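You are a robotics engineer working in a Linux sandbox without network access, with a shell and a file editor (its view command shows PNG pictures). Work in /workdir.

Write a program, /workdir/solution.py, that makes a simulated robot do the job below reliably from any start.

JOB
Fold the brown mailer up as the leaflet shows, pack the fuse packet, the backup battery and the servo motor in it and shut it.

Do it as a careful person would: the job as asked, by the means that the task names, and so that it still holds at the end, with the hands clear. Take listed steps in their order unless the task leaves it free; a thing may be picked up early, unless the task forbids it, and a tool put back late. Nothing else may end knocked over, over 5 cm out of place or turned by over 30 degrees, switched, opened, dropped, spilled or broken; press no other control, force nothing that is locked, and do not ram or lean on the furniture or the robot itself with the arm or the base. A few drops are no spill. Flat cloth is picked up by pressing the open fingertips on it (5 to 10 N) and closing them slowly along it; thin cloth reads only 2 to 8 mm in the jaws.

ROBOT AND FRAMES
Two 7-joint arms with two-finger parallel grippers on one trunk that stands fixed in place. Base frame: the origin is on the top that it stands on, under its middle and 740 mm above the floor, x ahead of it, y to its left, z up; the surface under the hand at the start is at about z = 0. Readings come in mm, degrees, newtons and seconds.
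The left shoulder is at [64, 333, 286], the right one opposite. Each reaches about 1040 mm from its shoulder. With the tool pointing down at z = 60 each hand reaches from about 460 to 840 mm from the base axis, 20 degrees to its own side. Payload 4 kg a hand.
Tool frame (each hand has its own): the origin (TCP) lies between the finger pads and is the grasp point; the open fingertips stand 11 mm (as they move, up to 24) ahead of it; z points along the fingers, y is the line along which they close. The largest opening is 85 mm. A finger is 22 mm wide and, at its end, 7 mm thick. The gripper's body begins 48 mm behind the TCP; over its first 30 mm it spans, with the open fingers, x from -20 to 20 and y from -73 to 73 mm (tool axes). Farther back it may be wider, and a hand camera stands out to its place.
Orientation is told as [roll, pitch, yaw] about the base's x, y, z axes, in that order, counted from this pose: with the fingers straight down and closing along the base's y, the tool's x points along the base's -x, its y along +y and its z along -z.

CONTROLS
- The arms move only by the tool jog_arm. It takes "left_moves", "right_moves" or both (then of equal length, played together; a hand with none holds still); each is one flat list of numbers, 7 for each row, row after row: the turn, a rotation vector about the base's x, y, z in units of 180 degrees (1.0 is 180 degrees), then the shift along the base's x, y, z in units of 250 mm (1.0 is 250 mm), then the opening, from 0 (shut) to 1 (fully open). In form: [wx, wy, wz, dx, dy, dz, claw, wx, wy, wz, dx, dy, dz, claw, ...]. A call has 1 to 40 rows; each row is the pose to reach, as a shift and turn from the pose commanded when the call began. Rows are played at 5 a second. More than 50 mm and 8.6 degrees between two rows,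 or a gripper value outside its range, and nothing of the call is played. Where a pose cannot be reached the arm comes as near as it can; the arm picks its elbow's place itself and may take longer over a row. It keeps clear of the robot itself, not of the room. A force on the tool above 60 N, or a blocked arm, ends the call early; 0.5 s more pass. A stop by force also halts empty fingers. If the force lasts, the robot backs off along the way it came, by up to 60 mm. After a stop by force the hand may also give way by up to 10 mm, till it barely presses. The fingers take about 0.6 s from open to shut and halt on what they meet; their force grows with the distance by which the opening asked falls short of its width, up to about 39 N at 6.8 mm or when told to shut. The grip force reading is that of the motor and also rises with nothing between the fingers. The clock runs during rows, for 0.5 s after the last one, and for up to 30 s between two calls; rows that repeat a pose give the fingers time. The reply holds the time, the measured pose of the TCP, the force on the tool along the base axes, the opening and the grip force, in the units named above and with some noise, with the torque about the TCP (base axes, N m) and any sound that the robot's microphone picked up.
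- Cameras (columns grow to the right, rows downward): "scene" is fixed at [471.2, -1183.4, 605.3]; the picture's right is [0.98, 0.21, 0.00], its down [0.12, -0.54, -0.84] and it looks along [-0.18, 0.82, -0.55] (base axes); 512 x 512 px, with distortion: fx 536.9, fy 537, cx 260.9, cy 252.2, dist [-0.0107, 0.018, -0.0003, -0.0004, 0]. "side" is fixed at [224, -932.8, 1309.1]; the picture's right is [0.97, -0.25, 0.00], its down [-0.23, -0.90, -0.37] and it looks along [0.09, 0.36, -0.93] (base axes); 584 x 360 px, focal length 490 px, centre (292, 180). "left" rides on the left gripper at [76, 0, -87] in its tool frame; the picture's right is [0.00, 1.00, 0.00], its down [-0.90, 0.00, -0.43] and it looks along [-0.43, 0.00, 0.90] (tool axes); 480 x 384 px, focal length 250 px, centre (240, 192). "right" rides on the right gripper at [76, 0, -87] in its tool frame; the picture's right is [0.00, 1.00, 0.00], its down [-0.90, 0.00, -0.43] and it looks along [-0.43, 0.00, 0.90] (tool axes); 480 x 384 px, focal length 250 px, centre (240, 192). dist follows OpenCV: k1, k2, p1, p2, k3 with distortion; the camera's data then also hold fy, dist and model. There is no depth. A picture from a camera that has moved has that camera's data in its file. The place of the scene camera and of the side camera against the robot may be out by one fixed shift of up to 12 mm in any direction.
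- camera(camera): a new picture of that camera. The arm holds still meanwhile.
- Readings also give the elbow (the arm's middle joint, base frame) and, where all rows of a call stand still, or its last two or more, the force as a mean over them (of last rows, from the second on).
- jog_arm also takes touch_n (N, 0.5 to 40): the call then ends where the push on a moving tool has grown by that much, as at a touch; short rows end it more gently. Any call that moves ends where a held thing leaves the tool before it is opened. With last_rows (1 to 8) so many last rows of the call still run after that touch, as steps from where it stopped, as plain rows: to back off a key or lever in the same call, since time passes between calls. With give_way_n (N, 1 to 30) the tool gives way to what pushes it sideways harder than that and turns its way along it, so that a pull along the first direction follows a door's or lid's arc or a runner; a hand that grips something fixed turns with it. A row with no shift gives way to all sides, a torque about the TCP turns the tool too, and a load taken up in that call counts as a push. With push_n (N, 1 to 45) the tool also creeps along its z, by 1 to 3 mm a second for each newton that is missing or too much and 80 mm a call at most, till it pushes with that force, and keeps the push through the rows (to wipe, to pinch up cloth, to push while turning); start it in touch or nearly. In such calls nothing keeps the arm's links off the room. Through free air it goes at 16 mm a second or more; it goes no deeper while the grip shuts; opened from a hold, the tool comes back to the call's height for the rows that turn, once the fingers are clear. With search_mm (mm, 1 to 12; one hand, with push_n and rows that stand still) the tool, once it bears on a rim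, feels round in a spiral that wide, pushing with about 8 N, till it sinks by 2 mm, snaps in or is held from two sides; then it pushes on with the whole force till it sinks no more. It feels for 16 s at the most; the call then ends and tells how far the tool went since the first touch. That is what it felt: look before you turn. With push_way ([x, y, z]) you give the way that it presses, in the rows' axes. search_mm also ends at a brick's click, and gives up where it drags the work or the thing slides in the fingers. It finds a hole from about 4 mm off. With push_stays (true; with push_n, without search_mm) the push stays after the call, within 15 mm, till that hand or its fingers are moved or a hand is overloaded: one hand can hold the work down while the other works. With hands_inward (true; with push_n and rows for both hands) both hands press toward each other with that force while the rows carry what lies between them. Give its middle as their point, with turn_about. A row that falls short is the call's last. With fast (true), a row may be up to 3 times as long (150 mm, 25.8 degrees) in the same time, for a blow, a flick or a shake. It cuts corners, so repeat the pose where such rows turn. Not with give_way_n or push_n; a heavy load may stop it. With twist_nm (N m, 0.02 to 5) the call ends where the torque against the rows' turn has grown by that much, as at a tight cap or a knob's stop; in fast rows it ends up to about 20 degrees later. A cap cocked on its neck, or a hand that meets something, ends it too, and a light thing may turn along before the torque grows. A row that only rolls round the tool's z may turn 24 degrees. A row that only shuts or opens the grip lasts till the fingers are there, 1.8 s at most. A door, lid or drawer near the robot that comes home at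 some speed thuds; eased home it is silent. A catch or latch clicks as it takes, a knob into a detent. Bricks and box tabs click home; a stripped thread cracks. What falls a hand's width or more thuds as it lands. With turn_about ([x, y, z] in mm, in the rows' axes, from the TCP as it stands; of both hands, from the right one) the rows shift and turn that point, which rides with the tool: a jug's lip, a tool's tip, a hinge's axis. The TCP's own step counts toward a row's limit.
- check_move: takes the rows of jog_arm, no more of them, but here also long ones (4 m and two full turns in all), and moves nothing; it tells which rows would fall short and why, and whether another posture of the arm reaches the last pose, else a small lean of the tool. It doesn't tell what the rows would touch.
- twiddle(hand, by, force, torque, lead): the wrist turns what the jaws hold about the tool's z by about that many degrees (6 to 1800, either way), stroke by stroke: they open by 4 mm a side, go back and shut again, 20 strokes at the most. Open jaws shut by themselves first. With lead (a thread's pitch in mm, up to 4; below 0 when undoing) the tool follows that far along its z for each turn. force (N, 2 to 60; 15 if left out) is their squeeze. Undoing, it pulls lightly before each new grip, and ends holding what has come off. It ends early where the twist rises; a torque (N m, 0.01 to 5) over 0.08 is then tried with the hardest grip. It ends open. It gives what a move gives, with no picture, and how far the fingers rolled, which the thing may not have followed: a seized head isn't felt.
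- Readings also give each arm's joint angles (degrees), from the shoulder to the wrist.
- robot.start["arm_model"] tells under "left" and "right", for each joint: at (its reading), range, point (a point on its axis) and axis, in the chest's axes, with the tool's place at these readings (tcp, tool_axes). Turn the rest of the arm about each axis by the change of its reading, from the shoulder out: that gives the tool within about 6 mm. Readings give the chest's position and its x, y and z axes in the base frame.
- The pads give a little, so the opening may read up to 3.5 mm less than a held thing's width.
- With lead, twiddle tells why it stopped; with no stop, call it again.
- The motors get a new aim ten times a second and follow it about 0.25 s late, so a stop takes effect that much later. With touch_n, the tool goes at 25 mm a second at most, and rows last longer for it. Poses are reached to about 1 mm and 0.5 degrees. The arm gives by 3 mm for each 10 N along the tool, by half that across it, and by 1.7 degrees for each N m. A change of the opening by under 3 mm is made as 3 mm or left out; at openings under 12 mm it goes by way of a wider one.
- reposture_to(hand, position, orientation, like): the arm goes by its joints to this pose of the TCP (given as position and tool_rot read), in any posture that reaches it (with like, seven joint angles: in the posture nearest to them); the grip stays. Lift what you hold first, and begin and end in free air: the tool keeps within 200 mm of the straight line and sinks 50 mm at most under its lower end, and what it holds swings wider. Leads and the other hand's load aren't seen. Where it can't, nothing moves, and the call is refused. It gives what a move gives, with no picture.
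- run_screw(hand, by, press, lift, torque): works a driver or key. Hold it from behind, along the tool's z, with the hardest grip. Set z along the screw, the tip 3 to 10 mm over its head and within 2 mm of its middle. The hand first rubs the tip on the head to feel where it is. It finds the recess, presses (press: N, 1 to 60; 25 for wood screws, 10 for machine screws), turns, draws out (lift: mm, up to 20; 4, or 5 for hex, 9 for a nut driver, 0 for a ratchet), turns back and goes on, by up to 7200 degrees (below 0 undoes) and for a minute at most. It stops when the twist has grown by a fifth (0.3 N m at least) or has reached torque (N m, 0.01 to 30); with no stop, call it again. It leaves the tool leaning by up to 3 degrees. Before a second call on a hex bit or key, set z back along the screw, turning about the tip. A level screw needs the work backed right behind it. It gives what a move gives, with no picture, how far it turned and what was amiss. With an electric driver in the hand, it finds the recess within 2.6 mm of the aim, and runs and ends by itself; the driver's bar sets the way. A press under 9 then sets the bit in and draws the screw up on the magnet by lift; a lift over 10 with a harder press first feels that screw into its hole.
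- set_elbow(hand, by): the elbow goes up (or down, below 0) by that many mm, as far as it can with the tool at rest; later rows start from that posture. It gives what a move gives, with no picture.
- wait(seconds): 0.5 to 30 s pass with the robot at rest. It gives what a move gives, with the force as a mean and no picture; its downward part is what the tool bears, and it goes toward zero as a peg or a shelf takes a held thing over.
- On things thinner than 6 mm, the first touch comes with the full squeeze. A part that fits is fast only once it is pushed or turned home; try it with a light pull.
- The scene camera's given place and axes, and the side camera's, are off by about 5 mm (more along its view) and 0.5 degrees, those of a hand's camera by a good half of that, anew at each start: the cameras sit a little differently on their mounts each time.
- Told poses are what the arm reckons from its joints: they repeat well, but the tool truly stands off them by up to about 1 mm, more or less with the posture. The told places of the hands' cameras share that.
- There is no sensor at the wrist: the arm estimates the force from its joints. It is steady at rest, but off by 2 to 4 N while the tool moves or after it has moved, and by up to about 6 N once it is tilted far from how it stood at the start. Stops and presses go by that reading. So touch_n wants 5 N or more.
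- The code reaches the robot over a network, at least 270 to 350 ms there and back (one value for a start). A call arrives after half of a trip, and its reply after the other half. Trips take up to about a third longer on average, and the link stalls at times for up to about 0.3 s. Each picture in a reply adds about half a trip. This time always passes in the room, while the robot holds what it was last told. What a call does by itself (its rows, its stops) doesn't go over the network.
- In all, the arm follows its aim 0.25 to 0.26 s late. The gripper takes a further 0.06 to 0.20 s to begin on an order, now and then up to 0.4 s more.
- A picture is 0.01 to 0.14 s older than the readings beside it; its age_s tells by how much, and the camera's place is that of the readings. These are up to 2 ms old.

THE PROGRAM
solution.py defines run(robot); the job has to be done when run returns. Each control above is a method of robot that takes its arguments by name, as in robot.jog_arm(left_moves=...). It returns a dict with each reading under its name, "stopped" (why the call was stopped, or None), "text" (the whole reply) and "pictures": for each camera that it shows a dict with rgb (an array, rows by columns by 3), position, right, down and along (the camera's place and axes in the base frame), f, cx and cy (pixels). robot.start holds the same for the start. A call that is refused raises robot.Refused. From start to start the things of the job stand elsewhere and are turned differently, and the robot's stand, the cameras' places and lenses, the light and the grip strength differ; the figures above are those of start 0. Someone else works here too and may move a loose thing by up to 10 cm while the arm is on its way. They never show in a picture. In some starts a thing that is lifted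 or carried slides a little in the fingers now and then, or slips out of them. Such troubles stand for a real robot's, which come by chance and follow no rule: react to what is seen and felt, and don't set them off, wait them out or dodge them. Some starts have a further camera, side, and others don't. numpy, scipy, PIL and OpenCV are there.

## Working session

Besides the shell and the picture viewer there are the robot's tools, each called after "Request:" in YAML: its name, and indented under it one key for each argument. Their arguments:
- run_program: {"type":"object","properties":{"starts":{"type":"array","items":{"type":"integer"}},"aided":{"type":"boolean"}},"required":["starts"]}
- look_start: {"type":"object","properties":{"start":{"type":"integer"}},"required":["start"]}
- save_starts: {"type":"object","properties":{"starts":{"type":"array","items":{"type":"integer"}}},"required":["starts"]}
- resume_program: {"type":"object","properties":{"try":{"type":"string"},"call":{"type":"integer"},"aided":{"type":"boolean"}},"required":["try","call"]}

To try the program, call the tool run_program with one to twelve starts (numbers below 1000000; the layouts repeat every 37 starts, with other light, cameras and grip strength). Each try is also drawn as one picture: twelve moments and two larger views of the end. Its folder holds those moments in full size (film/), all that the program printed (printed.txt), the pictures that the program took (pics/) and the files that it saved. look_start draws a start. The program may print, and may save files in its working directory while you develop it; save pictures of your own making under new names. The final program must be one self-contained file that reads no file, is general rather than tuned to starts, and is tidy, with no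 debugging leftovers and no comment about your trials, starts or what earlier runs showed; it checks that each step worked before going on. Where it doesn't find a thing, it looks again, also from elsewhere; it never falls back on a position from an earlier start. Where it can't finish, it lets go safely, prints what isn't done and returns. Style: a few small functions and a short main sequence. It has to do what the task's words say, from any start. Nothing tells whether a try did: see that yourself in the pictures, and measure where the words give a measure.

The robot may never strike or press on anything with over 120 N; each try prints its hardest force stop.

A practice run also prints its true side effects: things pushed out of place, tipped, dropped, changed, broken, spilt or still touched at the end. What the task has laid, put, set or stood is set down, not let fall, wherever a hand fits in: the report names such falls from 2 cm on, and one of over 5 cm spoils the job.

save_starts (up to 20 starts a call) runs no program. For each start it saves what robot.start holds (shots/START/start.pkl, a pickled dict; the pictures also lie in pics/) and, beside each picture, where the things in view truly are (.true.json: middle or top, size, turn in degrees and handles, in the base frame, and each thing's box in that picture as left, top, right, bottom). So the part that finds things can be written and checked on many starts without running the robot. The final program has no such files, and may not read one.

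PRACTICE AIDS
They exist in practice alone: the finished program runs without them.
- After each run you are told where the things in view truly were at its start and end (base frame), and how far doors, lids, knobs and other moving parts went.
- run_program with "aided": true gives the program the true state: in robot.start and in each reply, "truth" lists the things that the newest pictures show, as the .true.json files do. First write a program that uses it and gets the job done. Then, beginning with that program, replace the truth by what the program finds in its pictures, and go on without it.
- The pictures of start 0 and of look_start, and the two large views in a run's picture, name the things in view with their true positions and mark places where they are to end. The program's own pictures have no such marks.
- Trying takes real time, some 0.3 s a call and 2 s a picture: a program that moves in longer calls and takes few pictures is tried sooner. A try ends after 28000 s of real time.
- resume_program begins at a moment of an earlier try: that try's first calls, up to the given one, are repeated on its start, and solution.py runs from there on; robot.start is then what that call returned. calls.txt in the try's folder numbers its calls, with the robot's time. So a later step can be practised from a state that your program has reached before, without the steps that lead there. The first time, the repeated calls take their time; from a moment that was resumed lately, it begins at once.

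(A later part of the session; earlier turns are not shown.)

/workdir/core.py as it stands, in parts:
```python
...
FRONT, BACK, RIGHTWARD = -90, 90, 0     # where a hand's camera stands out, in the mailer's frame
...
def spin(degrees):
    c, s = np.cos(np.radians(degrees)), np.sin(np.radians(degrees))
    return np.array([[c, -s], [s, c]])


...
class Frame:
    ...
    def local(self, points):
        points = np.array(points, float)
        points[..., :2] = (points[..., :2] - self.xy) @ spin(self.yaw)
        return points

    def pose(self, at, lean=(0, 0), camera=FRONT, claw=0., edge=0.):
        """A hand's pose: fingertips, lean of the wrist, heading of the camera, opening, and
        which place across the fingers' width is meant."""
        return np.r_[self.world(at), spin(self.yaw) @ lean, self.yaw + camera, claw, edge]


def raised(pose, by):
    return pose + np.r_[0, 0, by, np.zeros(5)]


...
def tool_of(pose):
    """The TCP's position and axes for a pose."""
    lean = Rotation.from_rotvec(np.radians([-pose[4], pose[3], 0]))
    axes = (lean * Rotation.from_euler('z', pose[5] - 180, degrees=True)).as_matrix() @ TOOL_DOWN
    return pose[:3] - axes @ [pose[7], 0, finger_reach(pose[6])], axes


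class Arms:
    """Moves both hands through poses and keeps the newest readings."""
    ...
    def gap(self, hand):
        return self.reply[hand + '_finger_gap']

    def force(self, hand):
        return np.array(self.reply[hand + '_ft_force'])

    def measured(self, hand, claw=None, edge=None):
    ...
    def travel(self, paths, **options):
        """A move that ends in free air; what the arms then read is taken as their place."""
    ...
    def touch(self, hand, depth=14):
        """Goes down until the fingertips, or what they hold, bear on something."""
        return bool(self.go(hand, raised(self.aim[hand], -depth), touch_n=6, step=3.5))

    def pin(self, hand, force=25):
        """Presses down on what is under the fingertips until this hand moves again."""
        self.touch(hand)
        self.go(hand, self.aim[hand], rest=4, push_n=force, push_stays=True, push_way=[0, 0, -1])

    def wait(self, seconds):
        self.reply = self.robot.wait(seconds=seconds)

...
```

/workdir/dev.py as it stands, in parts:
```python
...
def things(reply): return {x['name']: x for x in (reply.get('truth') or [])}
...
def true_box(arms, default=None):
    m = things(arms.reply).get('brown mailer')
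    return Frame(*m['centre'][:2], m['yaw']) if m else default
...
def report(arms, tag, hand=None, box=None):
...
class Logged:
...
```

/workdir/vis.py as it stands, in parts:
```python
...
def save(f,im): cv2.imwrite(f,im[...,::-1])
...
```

```bash
cd /workdir; cat > seq1.py <<'EOF'
def run(robot):
    robot = Logged(robot); arms = Arms(robot); arms.aim['right'] = arms.measured('right', 0., -11.)
    def trial(name, u=70, side=2.5, depth=0., push=58, zs=(12,), step=3.):
        print('==', name); box = true_box(arms)
        def at(s, z): return box.pose((u, -57.5 - s, z), (side, 0), FRONT, edge=-11)
        def go(tag, *path, **k):
            arms.go('right', *path, **k); p = box.local(arms.measured('right')[:3]); a = things(arms.reply).get('brown mailer front wall', {}).get('now')
            print(tag, p[1:], np.r_[arms.force('right')[:2] @ spin(box.yaw), arms.force('right')[2]], a, 'lap %.1f' % (62 * np.sin(np.radians(a)) - p[2]), things(arms.reply)['brown mailer']['centre'], things(arms.reply)['brown mailer'].get('tilt'))
        arms.travel({'right': [raised(arms.aim['right'], 4), at(68, 7)]}); arms.touch('right'); z0 = arms.aim['right'][2] - depth
        go('edge', at(push, z0), step=3, rest=1); last = 0
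        for z in zs: go(z, *[at(np.sqrt(push**2 - y * y), z0 + y) for y in np.arange(z, last, -step)[::-1]]); last = z
        go('back', at(70, z0 + z))
    trial('fast', zs=(3, 6, 12))
    trial('fast', zs=(12,))
    trial('mid', zs=(12,), step=1.5)
    trial('slow', zs=(12, 16, 20, 24, 28, 32), step=1.)
EOF
cat core.py dev.py seq1.py > solution.py
```

```text
(no output)
```

Request:
resume_program:
  try: "runs/014_start33"
  call: 4
  aided: true

```text
start 33: the program ran to its end; ended at 57 s after 27 calls; force stops 0; side effects: spares mailer is still touched; picture: runs/016_start33/film.png
truly, at the start (base frame, mm): brown mailer middle [318.0, -444.0, 2.0], turned -69.0 degrees; fuse packet middle [503.0, -657.0, 9.0], turned -113.0 degrees; brown mailer inside top [322.0, -442.0, 3.0], turned -69.0 degrees; backup battery middle [641.0, -555.0, 9.0], turned -105.0 degrees; servo motor middle [449.0, -722.0, 9.0], turned 118.0 degrees; leaflet middle [607.0, -165.0, 133.0], turned -42.0 degrees; brown mailer right back ear middle [443.0, -526.0, 2.0], turned to 0.0 degrees (shut 90.0, open 0.0); brown mailer right lid wing middle [523.0, -485.0, 2.0], turned to 0.0 degrees (shut 90.0, open 0.0); brown mailer right outer wall middle [364.0, -565.0, 2.0], turned to -0.0 degrees (shut 90.0, open 0.0); brown mailer back wall middle [402.0, -412.0, 2.0], turned to -0.0 degrees (shut 90.0, open 0.0); brown mailer right wall top middle [376.0, -598.0, 2.0], turned to 0.0 degrees (shut 90.0, open 0.0); brown mailer lid middle [484.0, -382.0, 2.0], turned to -0.0 degrees (shut 90.0, open 0.0); brown mailer right inner wall middle [388.0, -630.0, 2.0], turned to 0.0 degrees (shut 90.0, open 0.0); brown mailer right front ear middle [278.0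, -587.0, 2.0], turned to -0.0 degrees (shut 90.0, open 0.0); brown mailer tuck flap middle [562.0, -352.0, 2.0], turned to -0.0 degrees (shut 90.0, open 0.0); brown mailer front wall middle [235.0, -475.0, 2.0], turned to 0.0 degrees (shut 90.0, open 0.0)
truly, at the end (base frame, mm): brown mailer middle [324.0, -450.0, 2.0], turned -69.0 degrees; fuse packet middle [503.0, -657.0, 9.0], turned -113.0 degrees; brown mailer inside top [328.0, -448.0, 3.0], turned -69.0 degrees; backup battery middle [641.0, -555.0, 9.0], turned -105.0 degrees; servo motor middle [449.0, -722.0, 9.0], turned 118.0 degrees; brown mailer back wall middle [407.0, -417.0, 2.0], turned to 0.1 degrees (shut 90.0, open 0.0); brown mailer right front ear middle [286.0, -594.0, 2.0], turned to 0.0 degrees (shut 90.0, open 0.0); brown mailer front wall middle [241.0, -482.0, 2.0], turned to 0.0 degrees (shut 90.0, open 0.0); brown mailer right back ear middle [450.0, -530.0, 2.0], turned to 0.1 degrees (shut 90.0, open 0.0); brown mailer right outer wall middle [372.0, -571.0, 2.0], turned to 0.1 degrees (shut 90.0, open 0.0); brown mailer lid middle [488.0, -385.0, 2.0], turned to -0.1 degrees (shut 90.0, open 0.0); brown mailer left back ear middle [361.0, -305.0, 2.0], turned to 0.0 degrees (shut 90.0, open 0.0); brown mailer left outer wall middle [276.0, -329.0, 2.0], turned to 0.1 degrees (shut 90.0, open 0.0); brown mailer right wall top middle [384.0, -603.0, 2.0], turned to -0.0 degrees (shut 90.0, open 0.0); brown mailer right lid wing middle [529.0, -487.0, 2.0], turned to -0.0 degrees (shut 90.0, open 0.0); brown mailer left wall top middle [264.0, -296.0, 2.0], turned to -0.0 degrees (shut 90.0, open 0.0)
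truly, parts that move: brown mailer right back ear turns from 90 (shut) to 0 (open) degrees: 0 at the start, 0 to 0.1 on the way, 0.1 at the end; brown mailer right lid wing turns from 90 (shut) to 0 (open) degrees: 0 at the start, 0 to 0 on the way, -0 at the end; brown mailer right outer wall turns from 90 (shut) to 0 (open) degrees: -0 at the start, -0 to 0.1 on the way, 0.1 at the end; brown mailer back wall turns from 90 (shut) to 0 (open) degrees: -0 at the start, -0 to 0.1 on the way, 0.1 at the end; brown mailer right wall top turns from 90 (shut) to 0 (open) degrees: 0 at the start, 0 to 0 on the way, -0 at the end; brown mailer lid turns from 90 (shut) to 0 (open) degrees: -0 at the start, -0.1 to -0 on the way, -0.1 at the end; brown mailer right inner wall turns from 90 (shut) to 0 (open) degrees: 0 at the start, 0 to 0 on the way, 0 at the end; brown mailer right front ear turns from 90 (shut) to 0 (open) degrees: -0 at the start, -0 to -0 on the way, 0 at the end
== fast
edge [-119.2    0.1] [ 2.9 -7.   2.1] -0.0 lap -0.1 [322.0, -448.0, 2.0] 0
3 [-118.9    2.5] [ 2.6 -6.4 -1.4] 2.2 lap -0.1 [322.0, -448.0, 2.0] 0
6 [-118.9    5.2] [ 3.  -6.8 -2.7] 4.8 lap 0.0 [322.0, -448.0, 2.0] 0
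12 [-118.2   10.7] [ 1.5 -8.  -3.8] 9.5 lap -0.5 [322.0, -449.0, 2.0] 0
back [-127.4   12.4] [0.8 1.4 0.8] -0.0 lap -12.4 [322.0, -449.0, 2.0] 0
== fast
edge [-120.2    0.1] [ 0.7 -7.8  1.6] -0.0 lap -0.1 [322.0, -449.0, 2.0] 0
12 [-118.9   10.6] [ 2.4 -8.2 -3.4] 9.6 lap -0.3 [323.0, -449.0, 2.0] 0
back [-127.5   12.2] [ 0.5  1.6 -0.4] -0.0 lap -12.2 [323.0, -449.0, 2.0] 0
== mid
edge [-120.7   -0. ] [ 0.5 -9.4  3.4] -0.0 lap 0.0 [323.0, -449.0, 2.0] 0
12 [-119.3   10.6] [ 2.4 -7.1 -2.9] 9.7 lap -0.2 [323.0, -449.0, 2.0] 0
back [-127.7   12.1] [ 0.8  0.  -0.4] -0.0 lap -12.1 [323.0, -449.0, 2.0] 0
== slow
edge [-119.9   -0.1] [ 0.4 -8.5  3.7] -0.0 lap 0.1 [323.0, -449.0, 2.0] 0
12 [-118.9   10.7] [ 1.7 -6.5 -3.5] 9.6 lap -0.3 [323.0, -449.0, 2.0] 0
16 [-118.    14.6] [ 2.2 -7.5 -3.1] 13.0 lap -0.7 [324.0, -449.0, 2.0] 0
20 [-116.3   18. ] [ 3.2 -8.7 -2.5] 15.0 lap -2.0 [324.0, -449.0, 2.0] 0
24 [-111.1   23.8] [ 2.9  1.1 -1.3] -0.0 lap -23.8 [324.0, -450.0, 2.0] 0
28 [-108.7   28.2] [1.  0.5 0.2] -0.0 lap -28.2 [324.0, -450.0, 2.0] 0
32 [-106.4   31.8] [-0.4 -0.9 -1.4] 0.0 lap -31.8 [324.0, -450.0, 2.0] 0
back [-128.3   32.1] [ 0.4  1.3 -0.2] 0.0 lap -32.1 [324.0, -450.0, 2.0] 0
```

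```bash
cd /workdir; cat > seq1.py <<'EOF'
def run(robot):
    robot = Logged(robot); arms = Arms(robot); arms.aim['right'] = arms.measured('right', 0., -11.)
    def trial(name, u=70, lean=8, claw=.7, depth=0., push=58, zs=(12,), step=3.):
        print('==', name); box = true_box(arms); h = 42.5 * claw; off = np.array([h * np.cos(np.radians(lean)), h * np.sin(np.radians(lean))])
        def at(s, z): return box.pose((u, -57.5 - s + off[0], z + off[1]), (0, -lean), RIGHTWARD, claw)
        def go(tag, *path, **k):
            arms.go('right', *path, **k); p = box.local(arms.measured('right')[:3]); p[1:] -= off; a = things(arms.reply).get('brown mailer front wall', {}).get('now')
            print(tag, p[1:], np.r_[arms.force('right')[:2] @ spin(box.yaw), arms.force('right')[2]], a, 'lap %.1f' % (62 * np.sin(np.radians(a)) - p[2]), things(arms.reply)['brown mailer']['centre'], arms.gap('right'))
        arms.travel({'right': [raised(arms.aim['right'], 14), at(68, 17), at(68, 7)]}); arms.touch('right'); z0 = arms.aim['right'][2] - depth - off[1]
        go('touch', at(68, z0))
        go('edge', at(push, z0), step=3, rest=1); last = 0
        for z in zs: go(z, *[at(np.sqrt(push**2 - y * y), z0 + y) for y in np.arange(z, last, -step)[::-1]]); last = z
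        go('back', at(70, z0 + z))
    trial('pad', zs=(6, 12, 16, 20, 24, 28, 32), step=2)
EOF
cat core.py dev.py seq1.py > solution.py
```

```text
(no output)
```

Request:
resume_program:
  try: "runs/014_start33"
  call: 4
  aided: true

```text
start 33: the program ran to its end; ended at 32 s after 12 calls; force stops 0; side effects: spares mailer is still touched; picture: runs/017_start33/film.png
truly, at the start (base frame, mm): brown mailer middle [318.0, -444.0, 2.0], turned -69.0 degrees; fuse packet middle [503.0, -657.0, 9.0], turned -113.0 degrees; brown mailer inside top [322.0, -442.0, 3.0], turned -69.0 degrees; backup battery middle [641.0, -555.0, 9.0], turned -105.0 degrees; servo motor middle [449.0, -722.0, 9.0], turned 118.0 degrees; leaflet middle [607.0, -165.0, 133.0], turned -42.0 degrees; brown mailer right back ear middle [443.0, -526.0, 2.0], turned to 0.0 degrees (shut 90.0, open 0.0); brown mailer right lid wing middle [523.0, -485.0, 2.0], turned to 0.0 degrees (shut 90.0, open 0.0); brown mailer right outer wall middle [364.0, -565.0, 2.0], turned to -0.0 degrees (shut 90.0, open 0.0); brown mailer back wall middle [402.0, -412.0, 2.0], turned to -0.0 degrees (shut 90.0, open 0.0); brown mailer right wall top middle [376.0, -598.0, 2.0], turned to 0.0 degrees (shut 90.0, open 0.0); brown mailer lid middle [484.0, -382.0, 2.0], turned to -0.0 degrees (shut 90.0, open 0.0); brown mailer right inner wall middle [388.0, -630.0, 2.0], turned to 0.0 degrees (shut 90.0, open 0.0); brown mailer right front ear middle [278.0, -587.0, 2.0], turned to -0.0 degrees (shut 90.0, open 0.0); brown mailer tuck flap middle [562.0, -352.0, 2.0], turned to -0.0 degrees (shut 90.0, open 0.0); brown mailer front wall middle [235.0, -475.0, 2.0], turned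 to 0.0 degrees (shut 90.0, open 0.0)
truly, at the end (base frame, mm): brown mailer middle [321.0, -449.0, 2.0], turned -69.0 degrees; fuse packet middle [503.0, -657.0, 9.0], turned -113.0 degrees; brown mailer inside top [325.0, -447.0, 3.0], turned -69.0 degrees; backup battery middle [641.0, -555.0, 9.0], turned -105.0 degrees; servo motor middle [449.0, -722.0, 9.0], turned 118.0 degrees; brown mailer back wall middle [404.0, -417.0, 2.0], turned to 0.0 degrees (shut 90.0, open 0.0); brown mailer right front ear middle [282.0, -592.0, 2.0], turned to 0.0 degrees (shut 90.0, open 0.0); brown mailer front wall middle [238.0, -480.0, 2.0], turned to 0.1 degrees (shut 90.0, open 0.0); brown mailer right back ear middle [446.0, -530.0, 2.0], turned to 0.0 degrees (shut 90.0, open 0.0); brown mailer right outer wall middle [367.0, -570.0, 2.0], turned to 0.1 degrees (shut 90.0, open 0.0); brown mailer lid middle [486.0, -386.0, 2.0], turned to -0.0 degrees (shut 90.0, open 0.0); brown mailer left back ear middle [360.0, -305.0, 2.0], turned to 0.0 degrees (shut 90.0, open 0.0); brown mailer left outer wall middle [275.0, -327.0, 2.0], turned to 0.0 degrees (shut 90.0, open 0.0); brown mailer right wall top middle [379.0, -603.0, 2.0], turned to -0.0 degrees (shut 90.0, open 0.0); brown mailer right inner wall middle [392.0, -635.0, 2.0], turned to -0.0 degrees (shut 90.0, open 0.0); brown mailer right lid wing middle [526.0, -489.0, 2.0], turned to 0.0 degrees (shut 90.0, open 0.0)
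truly, parts that move: brown mailer right back ear turns from 90 (shut) to 0 (open) degrees: 0 at the start, 0 to 0 on the way, 0 at the end; brown mailer right lid wing turns from 90 (shut) to 0 (open) degrees: 0 at the start, 0 to 0 on the way, 0 at the end; brown mailer right outer wall turns from 90 (shut) to 0 (open) degrees: -0 at the start, -0 to 0.1 on the way, 0.1 at the end; brown mailer back wall turns from 90 (shut) to 0 (open) degrees: -0 at the start, -0 to -0 on the way, 0 at the end; brown mailer right wall top turns from 90 (shut) to 0 (open) degrees: 0 at the start, 0 to 0 on the way, -0 at the end; brown mailer lid turns from 90 (shut) to 0 (open) degrees: -0 at the start, -0 to -0 on the way, -0 at the end; brown mailer right inner wall turns from 90 (shut) to 0 (open) degrees: 0 at the start, 0 to 0 on the way, -0 at the end; brown mailer right front ear turns from 90 (shut) to 0 (open) degrees: -0 at the start, -0 to -0 on the way, 0 at the end
== pad
touch [-126.1    1.5] [ 2.   1.  -0.4] 0.0 lap -1.5 [320.0, -448.0, 2.0] 59.7
edge [-119.4    1.4] [ 1.6 -8.2 -1.7] 0.3 lap -1.1 [320.0, -448.0, 2.0] 60.9
6 [-118.6    7.3] [ 4.1 -7.4 -1.9] 5.5 lap -1.4 [321.0, -448.0, 2.0] 60.9
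12 [-117.9   12.7] [ 2.9 -5.8 -3.7] 10.5 lap -1.4 [321.0, -448.0, 2.0] 60.3
16 [-116.5   16.4] [ 3.4 -8.8 -5.1] 13.9 lap -1.5 [321.0, -449.0, 2.0] 60.9
20 [-112.2   21.6] [ 0.   0.3 -0.8] 0.1 lap -21.5 [321.0, -449.0, 2.0] 59.7
24 [-110.8   25.5] [ 0.1  0.1 -1.7] 0.1 lap -25.4 [321.0, -449.0, 2.0] 59.7
28 [-108.7   29.7] [ 1.1  0.  -1.7] 0.1 lap -29.6 [321.0, -449.0, 2.0] 59.7
32 [-106.2   33.5] [ 0.4 -0.3 -1. ] 0.1 lap -33.4 [321.0, -449.0, 2.0] 59.7
back [-127.4   33.6] [ 1.4  0.9 -0.5] 0.1 lap -33.5 [321.0, -449.0, 2.0] 59.7
```

```bash
cd /workdir; python3 - <<'EOF'
s=open('core.py').read()
old=s[s.index("    def pin(self"):s.index("    def wait(self")]
new='''    def pin(self, hand, force=35):
        """Presses straight down on what is under the fingertips, without dragging it."""
        self.touch(hand)
        along = tool_of(self.aim[hand])[1][:, 2]
        give = .6 * np.eye(3) - .3 * np.outer(along, along)
        wanted = self.force(hand) + [0, 0, force]
        for _ in range(3):
            missing = wanted - self.force(hand)
            print('     pin', missing)
            if np.linalg.norm(missing) < 4:
                break
            self.go(hand, self.aim[hand] - np.r_[give @ missing, np.zeros(5)], step=6, rest=1)

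'''
s=s.replace(old,new)
open('core.py','w').write(s)
EOF
cat > seq1.py <<'EOF'
def run(robot):
    robot = Logged(robot); arms = Arms(robot); arms.aim['right'] = arms.measured('right', 0., -11.); arms.aim['left'] = arms.measured('left', 0., 0.)
    print(true_box(arms).xy); arms.pin('left'); print(true_box(arms).xy, arms.force('left'), arms.measured('left') - arms.aim['left'])
    u, side = 70, 2.5; box = true_box(arms)
    def at(s, z, lean=0): return box.pose((u, -57.5 - s, z), (side, -lean), FRONT, edge=-11)
    def go(tag, *path, **k):
        arms.go('right', *path, **k); p = box.local(arms.measured('right')[:3]); a = things(arms.reply).get('brown mailer front wall', {}).get('now')
        F = np.r_[arms.force('right')[:2] @ spin(box.yaw), arms.force('right')[2]] - F0; c, s = np.cos(np.radians(a)), np.sin(np.radians(a))
        print(tag, p[1:], F, 'Fr %.1f Ft %.1f' % (-F[1] * c + F[2] * s, -F[1] * s - F[2] * c), a, 'lap %.1f' % (62 * s - p[2]), things(arms.reply)['brown mailer']['centre'])
    arms.touch('right'); z0 = arms.aim['right'][2]; F0 = np.r_[arms.force('right')[:2] @ spin(box.yaw), arms.force('right')[2]]
    go('edge', at(54, z0), step=3, rest=1)
    def arc(d):
        a = np.radians(d); r = np.interp(d, [0, 10, 25, 45, 70, 90], [54, 51, 51, 57, 54, 48])
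        return at(r * np.cos(a) + 1.5 * np.sin(a), z0 + np.interp(d, [0, 25, 45, 70, 90], [62, 58, 50, 48, 46]) * np.sin(a), np.interp(d, [45, 90], [0, 15]))
    last = 0
    for d in (10, 15, 20, 25, 30, 40, 50, 60, 75, 90, 110, 125, 140):
        go(d, *[arc(x) for x in np.arange(d, last, -2.5 if d < 60 else -5)[::-1]], rest=1); last = d
    arms.wait(8)
    go('free', arc(115), arc(90), at(25, 55, 15), at(25, 95, 5), step=15)
    for i in range(2): arms.wait(10); report(arms, 'rest')
EOF
cat core.py dev.py seq1.py > solution.py
```

```text
(no output)
```

Request:
resume_program:
  try: "runs/014_start33"
  call: 1
  aided: true

```text
start 33: the program ran to its end; ended at 74 s after 23 calls; force stops 0; side effects: spares mailer is still touched; picture: runs/018_start33/film.png
truly, at the start (base frame, mm): brown mailer middle [318.0, -444.0, 2.0], turned -69.0 degrees; fuse packet middle [503.0, -657.0, 9.0], turned -113.0 degrees; brown mailer inside top [322.0, -442.0, 3.0], turned -69.0 degrees; backup battery middle [641.0, -555.0, 9.0], turned -105.0 degrees; servo motor middle [449.0, -722.0, 9.0], turned 118.0 degrees; leaflet middle [607.0, -165.0, 133.0], turned -42.0 degrees; brown mailer right back ear middle [443.0, -526.0, 2.0], turned to 0.0 degrees (shut 90.0, open 0.0); brown mailer right lid wing middle [523.0, -485.0, 2.0], turned to 0.0 degrees (shut 90.0, open 0.0); brown mailer right outer wall middle [364.0, -565.0, 2.0], turned to -0.0 degrees (shut 90.0, open 0.0); brown mailer back wall middle [402.0, -412.0, 2.0], turned to -0.0 degrees (shut 90.0, open 0.0); brown mailer right wall top middle [376.0, -598.0, 2.0], turned to 0.0 degrees (shut 90.0, open 0.0); brown mailer lid middle [484.0, -382.0, 2.0], turned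 to -0.0 degrees (shut 90.0, open 0.0); brown mailer right inner wall middle [388.0, -630.0, 2.0], turned to 0.0 degrees (shut 90.0, open 0.0); brown mailer right front ear middle [278.0, -587.0, 2.0], turned to -0.0 degrees (shut 90.0, open 0.0); brown mailer tuck flap middle [562.0, -352.0, 2.0], turned to -0.0 degrees (shut 90.0, open 0.0); brown mailer front wall middle [235.0, -475.0, 2.0], turned to 0.0 degrees (shut 90.0, open 0.0)
truly, at the end (base frame, mm): brown mailer middle [327.0, -440.0, 2.0], turned -68.0 degrees; fuse packet middle [503.0, -657.0, 9.0], turned -113.0 degrees; brown mailer inside top [331.0, -439.0, 3.0], turned -68.0 degrees; backup battery middle [641.0, -555.0, 9.0], turned -105.0 degrees; servo motor middle [449.0, -722.0, 9.0], turned 118.0 degrees; brown mailer back wall middle [410.0, -407.0, 2.0], turned to 0.0 degrees (shut 90.0, open 0.0); brown mailer front wall middle [245.0, -473.0, 2.0], turned to 0.9 degrees (shut 90.0, open 0.0); brown mailer right outer wall middle [376.0, -561.0, 2.0], turned to 0.0 degrees (shut 90.0, open 0.0); brown mailer right front ear middle [291.0, -585.0, 2.0], turned to 0.0 degrees (shut 90.0, open 0.0); brown mailer right back ear middle [454.0, -519.0, 2.0], turned to 0.0 degrees (shut 90.0, open 0.0); brown mailer left outer wall middle [279.0, -319.0, 2.0], turned to 0.0 degrees (shut 90.0, open 0.0); brown mailer left back ear middle [363.0, -296.0, 2.0], turned to 0.0 degrees (shut 90.0, open 0.0); brown mailer lid middle [491.0, -374.0, 2.0], turned to -0.0 degrees (shut 90.0, open 0.0); brown mailer right wall top middle [389.0, -593.0, 2.0], turned to -0.0 degrees (shut 90.0, open 0.0); brown mailer left front ear middle [201.0, -361.0, 2.0], turned to 0.0 degrees (shut 90.0, open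 0.0); brown mailer left wall top middle [266.0, -287.0, 2.0], turned to 0.0 degrees (shut 90.0, open 0.0)
truly, parts that move: brown mailer right back ear turns from 90 (shut) to 0 (open) degrees: 0 at the start, 0 to 0 on the way, 0 at the end; brown mailer right lid wing turns from 90 (shut) to 0 (open) degrees: 0 at the start, 0 to 0 on the way, 0 at the end; brown mailer right outer wall turns from 90 (shut) to 0 (open) degrees: -0 at the start, -0 to -0 on the way, 0 at the end; brown mailer back wall turns from 90 (shut) to 0 (open) degrees: -0 at the start, -0 to -0 on the way, 0 at the end; brown mailer right wall top turns from 90 (shut) to 0 (open) degrees: 0 at the start, 0 to 0 on the way, -0 at the end; brown mailer lid turns from 90 (shut) to 0 (open) degrees: -0 at the start, -0 to -0 on the way, -0 at the end; brown mailer right inner wall turns from 90 (shut) to 0 (open) degrees: 0 at the start, 0 to 0 on the way, -0 at the end; brown mailer right front ear turns from 90 (shut) to 0 (open) degrees: -0 at the start, -0 to -0 on the way, 0 at the end
[ 318. -444.]
     pin [ 0.  0. 35.]
     pin [ 0.3 -1.3 23.5]
     pin [-0.1  0.1 16.5]
[ 318. -444.] [-0.2  2.  28.3] [  3.9 -12.   29.7  -0.9   2.6  -0.    0.    0. ]
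edge [-112.     0.1] [-1.1 -3.   0.3] Fr 3.0 Ft -0.3 -0.0 lap -0.1 [325.0, -441.0, 2.0]
10 [-107.8   10.5] [-1.7 -0.1 -1.6] Fr 0.1 Ft 1.6 0.9 lap -9.6 [327.0, -440.0, 2.0]
15 [-106.2   15.3] [-1.5  0.6 -2. ] Fr -0.6 Ft 2.0 0.9 lap -14.4 [327.0, -440.0, 2.0]
20 [-105.4   19.9] [-1.6  0.2 -1.4] Fr -0.2 Ft 1.4 0.9 lap -19.0 [327.0, -440.0, 2.0]
25 [-104.    23.6] [-3.  -0.9 -1.2] Fr 0.9 Ft 1.2 0.9 lap -22.6 [327.0, -440.0, 2.0]
30 [-102.7   27.4] [-1.4 -0.5 -2.3] Fr 0.5 Ft 2.3 0.9 lap -26.5 [327.0, -440.0, 2.0]
40 [-100.7   32.7] [-0.8  1.  -1.5] Fr -1.0 Ft 1.5 0.9 lap -31.8 [327.0, -440.0, 2.0]
50 [-94.5  37.4] [-0.9 -0.1 -1.8] Fr 0.1 Ft 1.8 0.9 lap -36.4 [327.0, -440.0, 2.0]
60 [-85.7  41.5] [-1.5 -0.7 -0.8] Fr 0.7 Ft 0.8 0.9 lap -40.5 [327.0, -440.0, 2.0]
75 [-72.   45.5] [-2.2 -1.  -1.7] Fr 1.0 Ft 1.7 0.9 lap -44.5 [327.0, -440.0, 2.0]
90 [-59.1  46.1] [-1.9 -0.3 -1.7] Fr 0.3 Ft 1.7 0.9 lap -45.1 [327.0, -440.0, 2.0]
110 [-41.8  42.5] [-2.1 -0.5 -0.3] Fr 0.5 Ft 0.3 0.9 lap -41.5 [327.0, -440.0, 2.0]
125 [-30.9  37. ] [-0.6 -1.3 -0.3] Fr 1.3 Ft 0.3 0.9 lap -36.0 [327.0, -440.0, 2.0]
140 [-21.3  29.4] [-2.6  0.2 -1.8] Fr -0.3 Ft 1.8 0.9 lap -28.4 [327.0, -440.0, 2.0]
free [-82.4  94.3] [ 0.   1.2 -3.2] Fr -1.2 Ft 3.2 0.9 lap -93.4 [327.0, -440.0, 2.0]
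rest t63 [327, -440, 2] -68.0 
rest t74 [327, -440, 2] -68.0
```

```bash
cd /workdir; ls runs/018_start33/film; cat runs/018_start33/calls.txt | head -9 | tr '\n' ';'; python3 -c "
from PIL import Image
im=Image.open('runs/018_start33/film.png'); print(im.size); im.thumbnail((1300,1300)); im.save('v/f.png')"
```

```text
00_0s.png
01_8s.png
02_14s.png
03_20s.png
04_26s.png
05_31s.png
06_31s.png
07_37s.png
08_49s.png
09_63s.png
10_74s.png
11_74s.png
1 7.8 s jog_arm;2 9.5 s jog_arm;3 11.2 s jog_arm;4 12.7 s jog_arm;5 14.2 s jog_arm;6 15.9 s jog_arm;7 18.0 s jog_arm;8 19.9 s jog_arm;9 21.5 s jog_arm;(1280, 1000)
```

View /workdir/v/f.png

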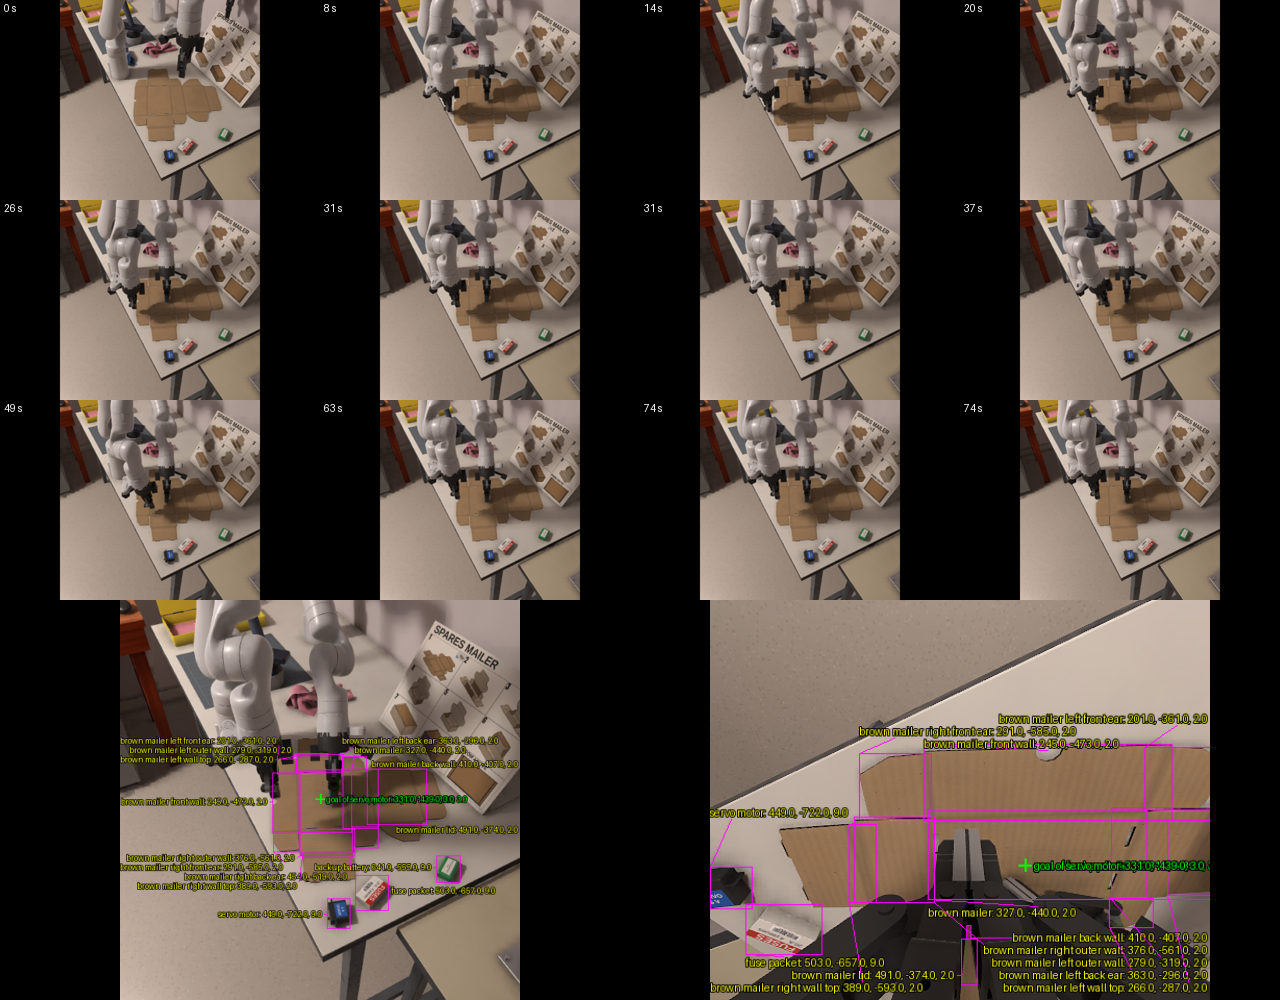

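```bash
cd /workdir; cat > seq1.py <<'EOF'
def run(robot):
    robot = Logged(robot); arms = Arms(robot); arms.aim['right'] = arms.measured('right', 0., -11.); arms.aim['left'] = arms.measured('left', 0., 0.)
    box = true_box(arms); u = 70
    def at(s, z, lean=0): return box.pose((u, -57.5 - s, z), (0, -lean), FRONT, edge=-11)
    def F(h): return np.r_[arms.force(h)[:2] @ spin(box.yaw), arms.force(h)[2]]
    def show(tag):
        b = true_box(arms); c = things(arms.reply)['brown mailer']['centre']
        print(tag, 'L', box.local(arms.measured('left')[:3]), F('left'), 'gap', arms.gap('left'), 'R', box.local(arms.measured('right')[:3])[1:], F('right'), 'box', box.local(b.xy), b.yaw, c[2])
    def shove():
        v = box.local(true_box(arms).xy)[1]
        arms.travel({'right': [at(68 - v, 7)]}); arms.touch('right'); z0 = arms.aim['right'][2]
        for s in (58, 54, 50): arms.go('right', at(s - v, z0), step=3, rest=1); show(' push %d' % s)
        arms.go('right', at(68 - v, z0)); show(' back')
    L = arms.aim['left']
    arms.touch('left'); show('touch')
    for i in range(3): arms.go('left', raised(arms.aim['left'], -7), step=6, rest=1); show('down')
    shove()
    arms.travel({'left': [raised(L, 10)]})
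    L = box.pose((20, 15, 20), (-35, 0), RIGHTWARD, .6)
    arms.travel({'left': [L]}); arms.touch('left', 20); show('touch')
    for i in range(3): arms.go('left', raised(arms.aim['left'], -7), step=6, rest=1); show('down')
    shove()
    arms.go('left', arms.aim['left'], rest=8, push_n=35, push_stays=True, push_way=[0, 0, -1]); show('push 35')
    shove()
EOF
cat core.py dev.py seq1.py > solution.py
```

```text
(no output)
```

Request:
resume_program:
  try: "runs/014_start33"
  call: 1
  aided: true

```text
start 33: the program ran to its end; ended at 57 s after 29 calls; force stops 1, the hardest at 60 N; side effects: spares mailer is still touched; picture: runs/019_start33/film.png
truly, at the start (base frame, mm): brown mailer middle [318.0, -444.0, 2.0], turned -69.0 degrees; fuse packet middle [503.0, -657.0, 9.0], turned -113.0 degrees; brown mailer inside top [322.0, -442.0, 3.0], turned -69.0 degrees; backup battery middle [641.0, -555.0, 9.0], turned -105.0 degrees; servo motor middle [449.0, -722.0, 9.0], turned 118.0 degrees; leaflet middle [607.0, -165.0, 133.0], turned -42.0 degrees; brown mailer right back ear middle [443.0, -526.0, 2.0], turned to 0.0 degrees (shut 90.0, open 0.0); brown mailer right lid wing middle [523.0, -485.0, 2.0], turned to 0.0 degrees (shut 90.0, open 0.0); brown mailer right outer wall middle [364.0, -565.0, 2.0], turned to -0.0 degrees (shut 90.0, open 0.0); brown mailer back wall middle [402.0, -412.0, 2.0], turned to -0.0 degrees (shut 90.0, open 0.0); brown mailer right wall top middle [376.0, -598.0, 2.0], turned to 0.0 degrees (shut 90.0, open 0.0); brown mailer lid middle [484.0, -382.0, 2.0], turned to -0.0 degrees (shut 90.0, open 0.0); brown mailer right inner wall middle [388.0, -630.0, 2.0], turned to 0.0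 degrees (shut 90.0, open 0.0); brown mailer right front ear middle [278.0, -587.0, 2.0], turned to -0.0 degrees (shut 90.0, open 0.0); brown mailer tuck flap middle [562.0, -352.0, 2.0], turned to -0.0 degrees (shut 90.0, open 0.0); brown mailer front wall middle [235.0, -475.0, 2.0], turned to 0.0 degrees (shut 90.0, open 0.0)
truly, at the end (base frame, mm): brown mailer middle [348.0, -443.0, 2.0], turned -65.0 degrees; fuse packet middle [503.0, -657.0, 9.0], turned -113.0 degrees; brown mailer inside top [352.0, -442.0, 3.0], turned -65.0 degrees; backup battery middle [641.0, -555.0, 9.0], turned -105.0 degrees; servo motor middle [449.0, -722.0, 9.0], turned 118.0 degrees; brown mailer front wall middle [267.0, -481.0, 2.0], turned to 0.1 degrees (shut 90.0, open 0.0); brown mailer right front ear middle [319.0, -589.0, 2.0], turned to 0.1 degrees (shut 90.0, open 0.0); brown mailer back wall middle [429.0, -406.0, 2.0], turned to -0.0 degrees (shut 90.0, open 0.0); brown mailer right outer wall middle [403.0, -561.0, 2.0], turned to 0.0 degrees (shut 90.0, open 0.0); brown mailer left outer wall middle [293.0, -325.0, 2.0], turned to 0.1 degrees (shut 90.0, open 0.0); brown mailer left front ear middle [218.0, -371.0, 2.0], turned to 0.0 degrees (shut 90.0, open 0.0); brown mailer right back ear middle [478.0, -516.0, 2.0], turned to 0.1 degrees (shut 90.0, open 0.0); brown mailer right wall top middle [417.0, -593.0, 2.0], turned to -0.0 degrees (shut 90.0, open 0.0); brown mailer left back ear middle [377.0, -297.0, 2.0], turned to 0.0 degrees (shut 90.0, open 0.0); brown mailer left wall top middle [279.0, -294.0, 2.0], turned to -0.0 degrees (shut 90.0, open 0.0); brown mailer right inner wall middle [432.0, -624.0, 2.0], turned to -0.0 degrees (shut 90.0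, open 0.0)
truly, parts that move: brown mailer right back ear turns from 90 (shut) to 0 (open) degrees: 0 at the start, 0 to 0.1 on the way, 0.1 at the end; brown mailer right lid wing turns from 90 (shut) to 0 (open) degrees: 0 at the start, 0 to 0 on the way, 0 at the end; brown mailer right outer wall turns from 90 (shut) to 0 (open) degrees: -0 at the start, -0 to 0.4 on the way, 0 at the end; brown mailer back wall turns from 90 (shut) to 0 (open) degrees: -0 at the start, -0 to -0 on the way, -0 at the end; brown mailer right wall top turns from 90 (shut) to 0 (open) degrees: 0 at the start, 0 to 0 on the way, -0 at the end; brown mailer lid turns from 90 (shut) to 0 (open) degrees: -0 at the start, -0 to -0 on the way, -0 at the end; brown mailer right inner wall turns from 90 (shut) to 0 (open) degrees: 0 at the start, 0 to 0 on the way, -0 at the end; brown mailer right front ear turns from 90 (shut) to 0 (open) degrees: -0 at the start, -0 to 0.1 on the way, 0.1 at the end
. ] [-8.1  1.3 12.6] gap 0.0 R [-125.3    7.5] [ 2.1 -0.4  0.7] box [2.2 0.2] -69.0 2.0
down L [29.8 35.1  4. ] [-10.2   1.3  19.5] gap 0.0 R [-125.3    7.6] [ 2.  -0.2  0.7] box [3.5 0.8] -69.0 2.0
 push 58 L [29.6 36.   5. ] [-3.   1.8  2.1] gap 0.0 R [-114.5    0.1] [ 1.2 -1.6  0.5] box [4.  4.9] -69.0 2.0
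 push 54 L [29.6 36.1  4.9] [-2.7  2.4  2. ] gap 0.0 R [-110.9   -0. ] [ 1.4 -2.2 -0.1] box [3.2 8.4] -68.0 2.0
 push 50 L [29.7 35.9  4.9] [-2.   2.5  2.2] gap 0.0 R [-107.7   -0.1] [ 1.5 -1.3  2.2] box [ 3.4 11.6] -68.0 2.0
 back L [29.7 35.9  4.9] [-2.   2.5  2. ] gap 0.0 R [-124.6   -0.1] [ 1.4 -1.1  3.4] box [ 3.4 11.6] -68.0 2.0
     resync left [ 1.  -5.  19.4 -0.4  1.1 -0.   0.   0. ]
touch L [20.9 15.   9.7] [0.5 2.7 1.3] gap 51.3 R [-124.6    0. ] [ 1.4  1.2 -0.5] box [ 4.3 11.2] -68.0 2.0
down L [21.5 14.8  9.6] [-2.6  3.3  7.8] gap 51.6 R [-124.6    0. ] [ 1.4  1.3 -0.6] box [ 4.3 11.2] -68.0 2.0
down L [23.1 14.8  9.1] [-6.9  3.2 14.7] gap 52.5 R [-124.6    0.1] [ 1.4  1.2 -0.6] box [ 5.2 10.8] -68.0 2.0
down L [23.5 14.6  9.1] [-9.7  3.2 20.7] gap 53.1 R [-124.6    0.2] [ 1.5  1.1 -0.6] box [ 5.6 11.8] -68.0 2.0
 push 58 L [24.5 15.4 10. ] [-2.7  3.8  2.2] gap 51.3 R [-104.2   -0.1] [ 1.2 -4.   2.4] box [ 6.7 14.6] -67.0 2.0
 push 54 L [24.4 14.8  9.9] [-2.9  4.2  2.1] gap 51.3 R [-100.4    0.3] [ 1.1 -2.8  0.1] box [ 5.5 17.2] -66.0 2.0
 push 50 L [24.4 14.6  9.8] [-2.5  3.9  2.4] gap 51.3 R [-96.4   0.2] [ 1.6 -3.8 -0.8] box [ 4.7 20.7] -66.0 2.0
 back L [24.4 14.6  9.8] [-2.4  3.8  2.2] gap 51.3 R [-112.9   -0.2] [1.  1.9 0.7] box [ 4.7 20.7] -66.0 2.0
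push 35 L [31.7 13.9  8.7] [-15.8   1.9  34. ] gap 54.3 R [-113.2    0.1] [ 1.6  0.2 -1.8] box [10.1 20.8] -66.0 2.0
 push 58 L [31.9 13.8  8.7] [-15.2   2.   33.7] gap 54.3 R [-97.1  -0.1] [ 0.9 -6.7  0.2] box [10.1 20.8] -66.0 2.0
   #27 jog_arm ['stops so far: 1, the hardest at 60 N', 'stopped in row 3 (left hand): the force on the tool passed its limit at 60 N (the readings are from after the stop); the commanded pose is now the measured one']
 push 54 L [31.9 13.8 10.2] [-4.2  1.8  1.7] gap 50.7 R [-95.6  -0.2] [1.2 0.9 0.4] box [10.5 21.7] -65.0 2.0
   #28 jog_arm ['stops so far: 1, the hardest at 60 N']
 push 50 L [32.8 15.4 10.2] [-3.3  2.2  2.5] gap 50.7 R [-88.7   0.3] [ 2.1 -5.  -1. ] box [ 9.8 28.4] -65.0 2.0
   #29 jog_arm ['stops so far: 1, the hardest at 60 N']
 back L [32.7 15.3 10.2] [-3.3  2.   2.5] gap 50.7 R [-104.8    0.3] [ 1.1  0.7 -0.5] box [ 9.8 28.4] -65.0 2.0
```

```bash
cd /workdir; sed -i 's/give = .6 \* np.eye(3) - .3 \* np.outer(along, along)/give = 1.2 * np.eye(3) - .6 * np.outer(along, along)/; s/def pin(self, hand, force=35)/def pin(self, hand, force=30)/' core.py
cat > seq1.py <<'EOF'
def run(robot):
    robot = Logged(robot); arms = Arms(robot); arms.aim['right'] = arms.measured('right', 0., -11.); arms.aim['left'] = arms.measured('left', 0., 0.)
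    u, side = 70, 2.5; box = true_box(arms)
    arms.touch('right'); z0 = arms.aim['right'][2]
    arms.pin('left'); print(true_box(arms).xy, arms.force('left'), arms.measured('left') - arms.aim['left'])
    def at(s, z, lean=0): return box.pose((u, -57.5 - s, z), (side, -lean), FRONT, edge=-11)
    def go(tag, *path, **k):
        arms.go('right', *path, **k); p = box.local(arms.measured('right')[:3]); a = things(arms.reply).get('brown mailer front wall', {}).get('now')
        F = np.r_[arms.force('right')[:2] @ spin(box.yaw), arms.force('right')[2]] - F0; c, s = np.cos(np.radians(a)), np.sin(np.radians(a))
        print(tag, p[1:], F, 'Fr %.1f Ft %.1f' % (-F[1] * c + F[2] * s, -F[1] * s - F[2] * c), a, 'lap %.1f' % (62 * s - p[2]), box.local(true_box(arms).xy), round(arms.force('left')[2]))
    F0 = np.r_[arms.force('right')[:2] @ spin(box.yaw), arms.force('right')[2]]
    go('edge', at(54, z0), step=3, rest=1)
    def arc(d):
        a = np.radians(d); r = np.interp(d, [0, 10, 25, 45, 70, 90], [54, 51, 51, 57, 54, 48])
        return at(r * np.cos(a) + 1.5 * np.sin(a), z0 + np.interp(d, [0, 25, 45, 70, 90], [62, 58, 50, 48, 46]) * np.sin(a), np.interp(d, [45, 90], [0, 15]))
    last = 0
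    for d in (10, 15, 20, 25, 30, 40, 50, 60, 75, 90, 110, 125, 140):
        go(d, *[arc(x) for x in np.arange(d, last, -2.5 if d < 60 else -5)[::-1]], rest=1); last = d
    arms.wait(8)
    go('free', arc(115), arc(90), at(25, 55, 15), at(25, 95, 5), step=15)
    for i in range(2): arms.wait(10); report(arms, 'rest')
EOF
cat core.py dev.py seq1.py > solution.py
```

```text
(no output)
```

Request:
resume_program:
  try: "runs/014_start33"
  call: 1
  aided: true

```text
start 33: the program ran to its end; ended at 75 s after 23 calls; force stops 0; side effects: spares mailer is still touched; picture: runs/020_start33/film.png
truly, at the start (base frame, mm): brown mailer middle [318.0, -444.0, 2.0], turned -69.0 degrees; fuse packet middle [503.0, -657.0, 9.0], turned -113.0 degrees; brown mailer inside top [322.0, -442.0, 3.0], turned -69.0 degrees; backup battery middle [641.0, -555.0, 9.0], turned -105.0 degrees; servo motor middle [449.0, -722.0, 9.0], turned 118.0 degrees; leaflet middle [607.0, -165.0, 133.0], turned -42.0 degrees; brown mailer right back ear middle [443.0, -526.0, 2.0], turned to 0.0 degrees (shut 90.0, open 0.0); brown mailer right lid wing middle [523.0, -485.0, 2.0], turned to 0.0 degrees (shut 90.0, open 0.0); brown mailer right outer wall middle [364.0, -565.0, 2.0], turned to -0.0 degrees (shut 90.0, open 0.0); brown mailer back wall middle [402.0, -412.0, 2.0], turned to -0.0 degrees (shut 90.0, open 0.0); brown mailer right wall top middle [376.0, -598.0, 2.0], turned to 0.0 degrees (shut 90.0, open 0.0); brown mailer lid middle [484.0, -382.0, 2.0], turned to -0.0 degrees (shut 90.0, open 0.0); brown mailer right inner wall middle [388.0, -630.0, 2.0], turned to 0.0 degrees (shut 90.0, open 0.0); brown mailer right front ear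 middle [278.0, -587.0, 2.0], turned to -0.0 degrees (shut 90.0, open 0.0); brown mailer tuck flap middle [562.0, -352.0, 2.0], turned to -0.0 degrees (shut 90.0, open 0.0); brown mailer front wall middle [235.0, -475.0, 2.0], turned to 0.0 degrees (shut 90.0, open 0.0)
truly, at the end (base frame, mm): brown mailer middle [324.0, -444.0, 2.0], turned -68.0 degrees; fuse packet middle [503.0, -657.0, 9.0], turned -113.0 degrees; brown mailer inside top [327.0, -442.0, 3.0], turned -68.0 degrees; backup battery middle [641.0, -555.0, 9.0], turned -105.0 degrees; servo motor middle [449.0, -722.0, 9.0], turned 118.0 degrees; brown mailer back wall middle [406.0, -410.0, 2.0], turned to 0.1 degrees (shut 90.0, open 0.0); brown mailer right back ear middle [450.0, -523.0, 2.0], turned to 0.3 degrees (shut 90.0, open 0.0); brown mailer front wall middle [242.0, -477.0, 4.0], turned to 4.1 degrees (shut 90.0, open 0.0); brown mailer right outer wall middle [372.0, -564.0, 2.0], turned to 0.3 degrees (shut 90.0, open 0.0); brown mailer right front ear middle [288.0, -588.0, 4.0], turned to 0.0 degrees (shut 90.0, open 0.0); brown mailer left back ear middle [360.0, -299.0, 2.0], turned to 0.0 degrees (shut 90.0, open 0.0); brown mailer lid middle [487.0, -378.0, 2.0], turned to -0.2 degrees (shut 90.0, open 0.0); brown mailer left outer wall middle [275.0, -323.0, 2.0], turned to 0.3 degrees (shut 90.0, open 0.0); brown mailer right wall top middle [385.0, -597.0, 2.0], turned to -0.0 degrees (shut 90.0, open 0.0); brown mailer right lid wing middle [529.0, -480.0, 2.0], turned to 0.1 degrees (shut 90.0, open 0.0); brown mailer left wall top middle [262.0, -291.0, 2.0], turned to -0.1 degrees (shut 90.0, open 0.0)
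truly, parts that move: brown mailer right back ear turns from 90 (shut) to 0 (open) degrees: 0 at the start, 0 to 0.4 on the way, 0.3 at the end; brown mailer right lid wing turns from 90 (shut) to 0 (open) degrees: 0 at the start, 0 to 0.1 on the way, 0.1 at the end; brown mailer right outer wall turns from 90 (shut) to 0 (open) degrees: -0 at the start, -0 to 0.3 on the way, 0.3 at the end; brown mailer back wall turns from 90 (shut) to 0 (open) degrees: -0 at the start, -0 to 0.2 on the way, 0.1 at the end; brown mailer right wall top turns from 90 (shut) to 0 (open) degrees: 0 at the start, 0 to 0 on the way, -0 at the end; brown mailer lid turns from 90 (shut) to 0 (open) degrees: -0 at the start, -0.2 to -0 on the way, -0.2 at the end; brown mailer right inner wall turns from 90 (shut) to 0 (open) degrees: 0 at the start, 0 to 0 on the way, -0 at the end; brown mailer right front ear turns from 90 (shut) to 0 (open) degrees: -0 at the start, -0 to -0 on the way, 0 at the end
     pin [ 0.  0. 30.]
     pin [ 0.2  0.6 11.2]
   #4 jog_arm ['stops so far: 1', 'stopped in row 3 (left hand): the arm was blocked (hand on something outside); the commanded pose is now the measured one']
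     pin [-0.4  1.  32.1]
   #5 jog_arm ['stops so far: 1']
[ 318. -444.] [-0.8  5.9 24.9] [ 3.  -8.2 24.5 -0.6  1.7 -0.   0.   0. ]
   #6 jog_arm ['stops so far: 1']
edge [-116.8    0. ] [  0.8 -13.   -0.2] Fr 13.0 Ft 0.2 -0.0 lap -0.0 [1.1 2.8] 24
   #7 jog_arm ['stops so far: 1']
10 [-113.3    9.9] [  3.1 -11.9  -1.8] Fr 11.5 Ft 3.6 8.6 lap -0.6 [0.9 5. ] 24
   #8 jog_arm ['stops so far: 1']
15 [-111.8   14.8] [  2.8 -12.2  -1.4] Fr 11.6 Ft 4.2 13.2 lap -0.6 [1.2 6. ] 24
   #9 jog_arm ['stops so far: 1']
20 [-110.5   19.1] [  1.  -11.2  -1.6] Fr 10.3 Ft 4.6 16.1 lap -1.9 [1.2 6. ] 24
   #10 jog_arm ['stops so far: 1']
25 [-108.7   23.7] [  2.  -11.3  -3. ] Fr 9.5 Ft 6.7 20.2 lap -2.3 [1.2 6. ] 24
   #11 jog_arm ['stops so far: 1']
30 [-104.    27.9] [-0.2 -1.4 -0.1] Fr 1.4 Ft 0.2 4.1 lap -23.4 [1.2 6. ] 24
   #12 jog_arm ['stops so far: 1']
40 [-100.6   33.6] [-0.4 -3.  -0.7] Fr 2.9 Ft 0.9 4.1 lap -29.1 [1.2 6. ] 24
   #13 jog_arm ['stops so far: 1']
50 [-94.7  38.6] [ 0.1 -2.2 -0.1] Fr 2.2 Ft 0.3 4.1 lap -34.2 [1.2 6. ] 24
   #14 jog_arm ['stops so far: 1']
60 [-86.1  42.2] [-1.2 -1.1  0.2] Fr 1.2 Ft -0.1 4.1 lap -37.8 [1.2 6. ] 24
   #15 jog_arm ['stops so far: 1']
75 [-72.6  46.4] [-0.4 -3.   0.6] Fr 3.0 Ft -0.4 4.1 lap -41.9 [1.2 6. ] 24
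   #16 jog_arm ['stops so far: 1']
90 [-58.8  46.4] [-0.5 -1.4 -0.7] Fr 1.3 Ft 0.8 4.1 lap -41.9 [1.2 6. ] 24
   #17 jog_arm ['stops so far: 1']
110 [-42.6  43.5] [-1.6 -1.9 -0.1] Fr 1.8 Ft 0.2 4.1 lap -39.0 [1.2 6. ] 24
   #18 jog_arm ['stops so far: 1']
125 [-31.   38.1] [-1.  -2.6 -0.8] Fr 2.6 Ft 1.0 4.1 lap -33.6 [1.2 6. ] 24
   #19 jog_arm ['stops so far: 1']
140 [-21.4  30.1] [-0.3 -2.1  0.5] Fr 2.2 Ft -0.3 4.1 lap -25.6 [2.2 5.6] 24
   #20 wait ['stops so far: 1']
   #21 jog_arm ['stops so far: 1']
free [-82.7  95.7] [-1.5 -0.9  0.4] Fr 0.9 Ft -0.3 4.1 lap -91.3 [2.2 5.6] 24
   #22 wait ['stops so far: 1']
rest t64 [324, -444, 2] -68.0 front=4 stops so far: 1
   #23 wait ['stops so far: 1']
rest t75 [324, -444, 2] -68.0 front=4 stops so far: 1
```

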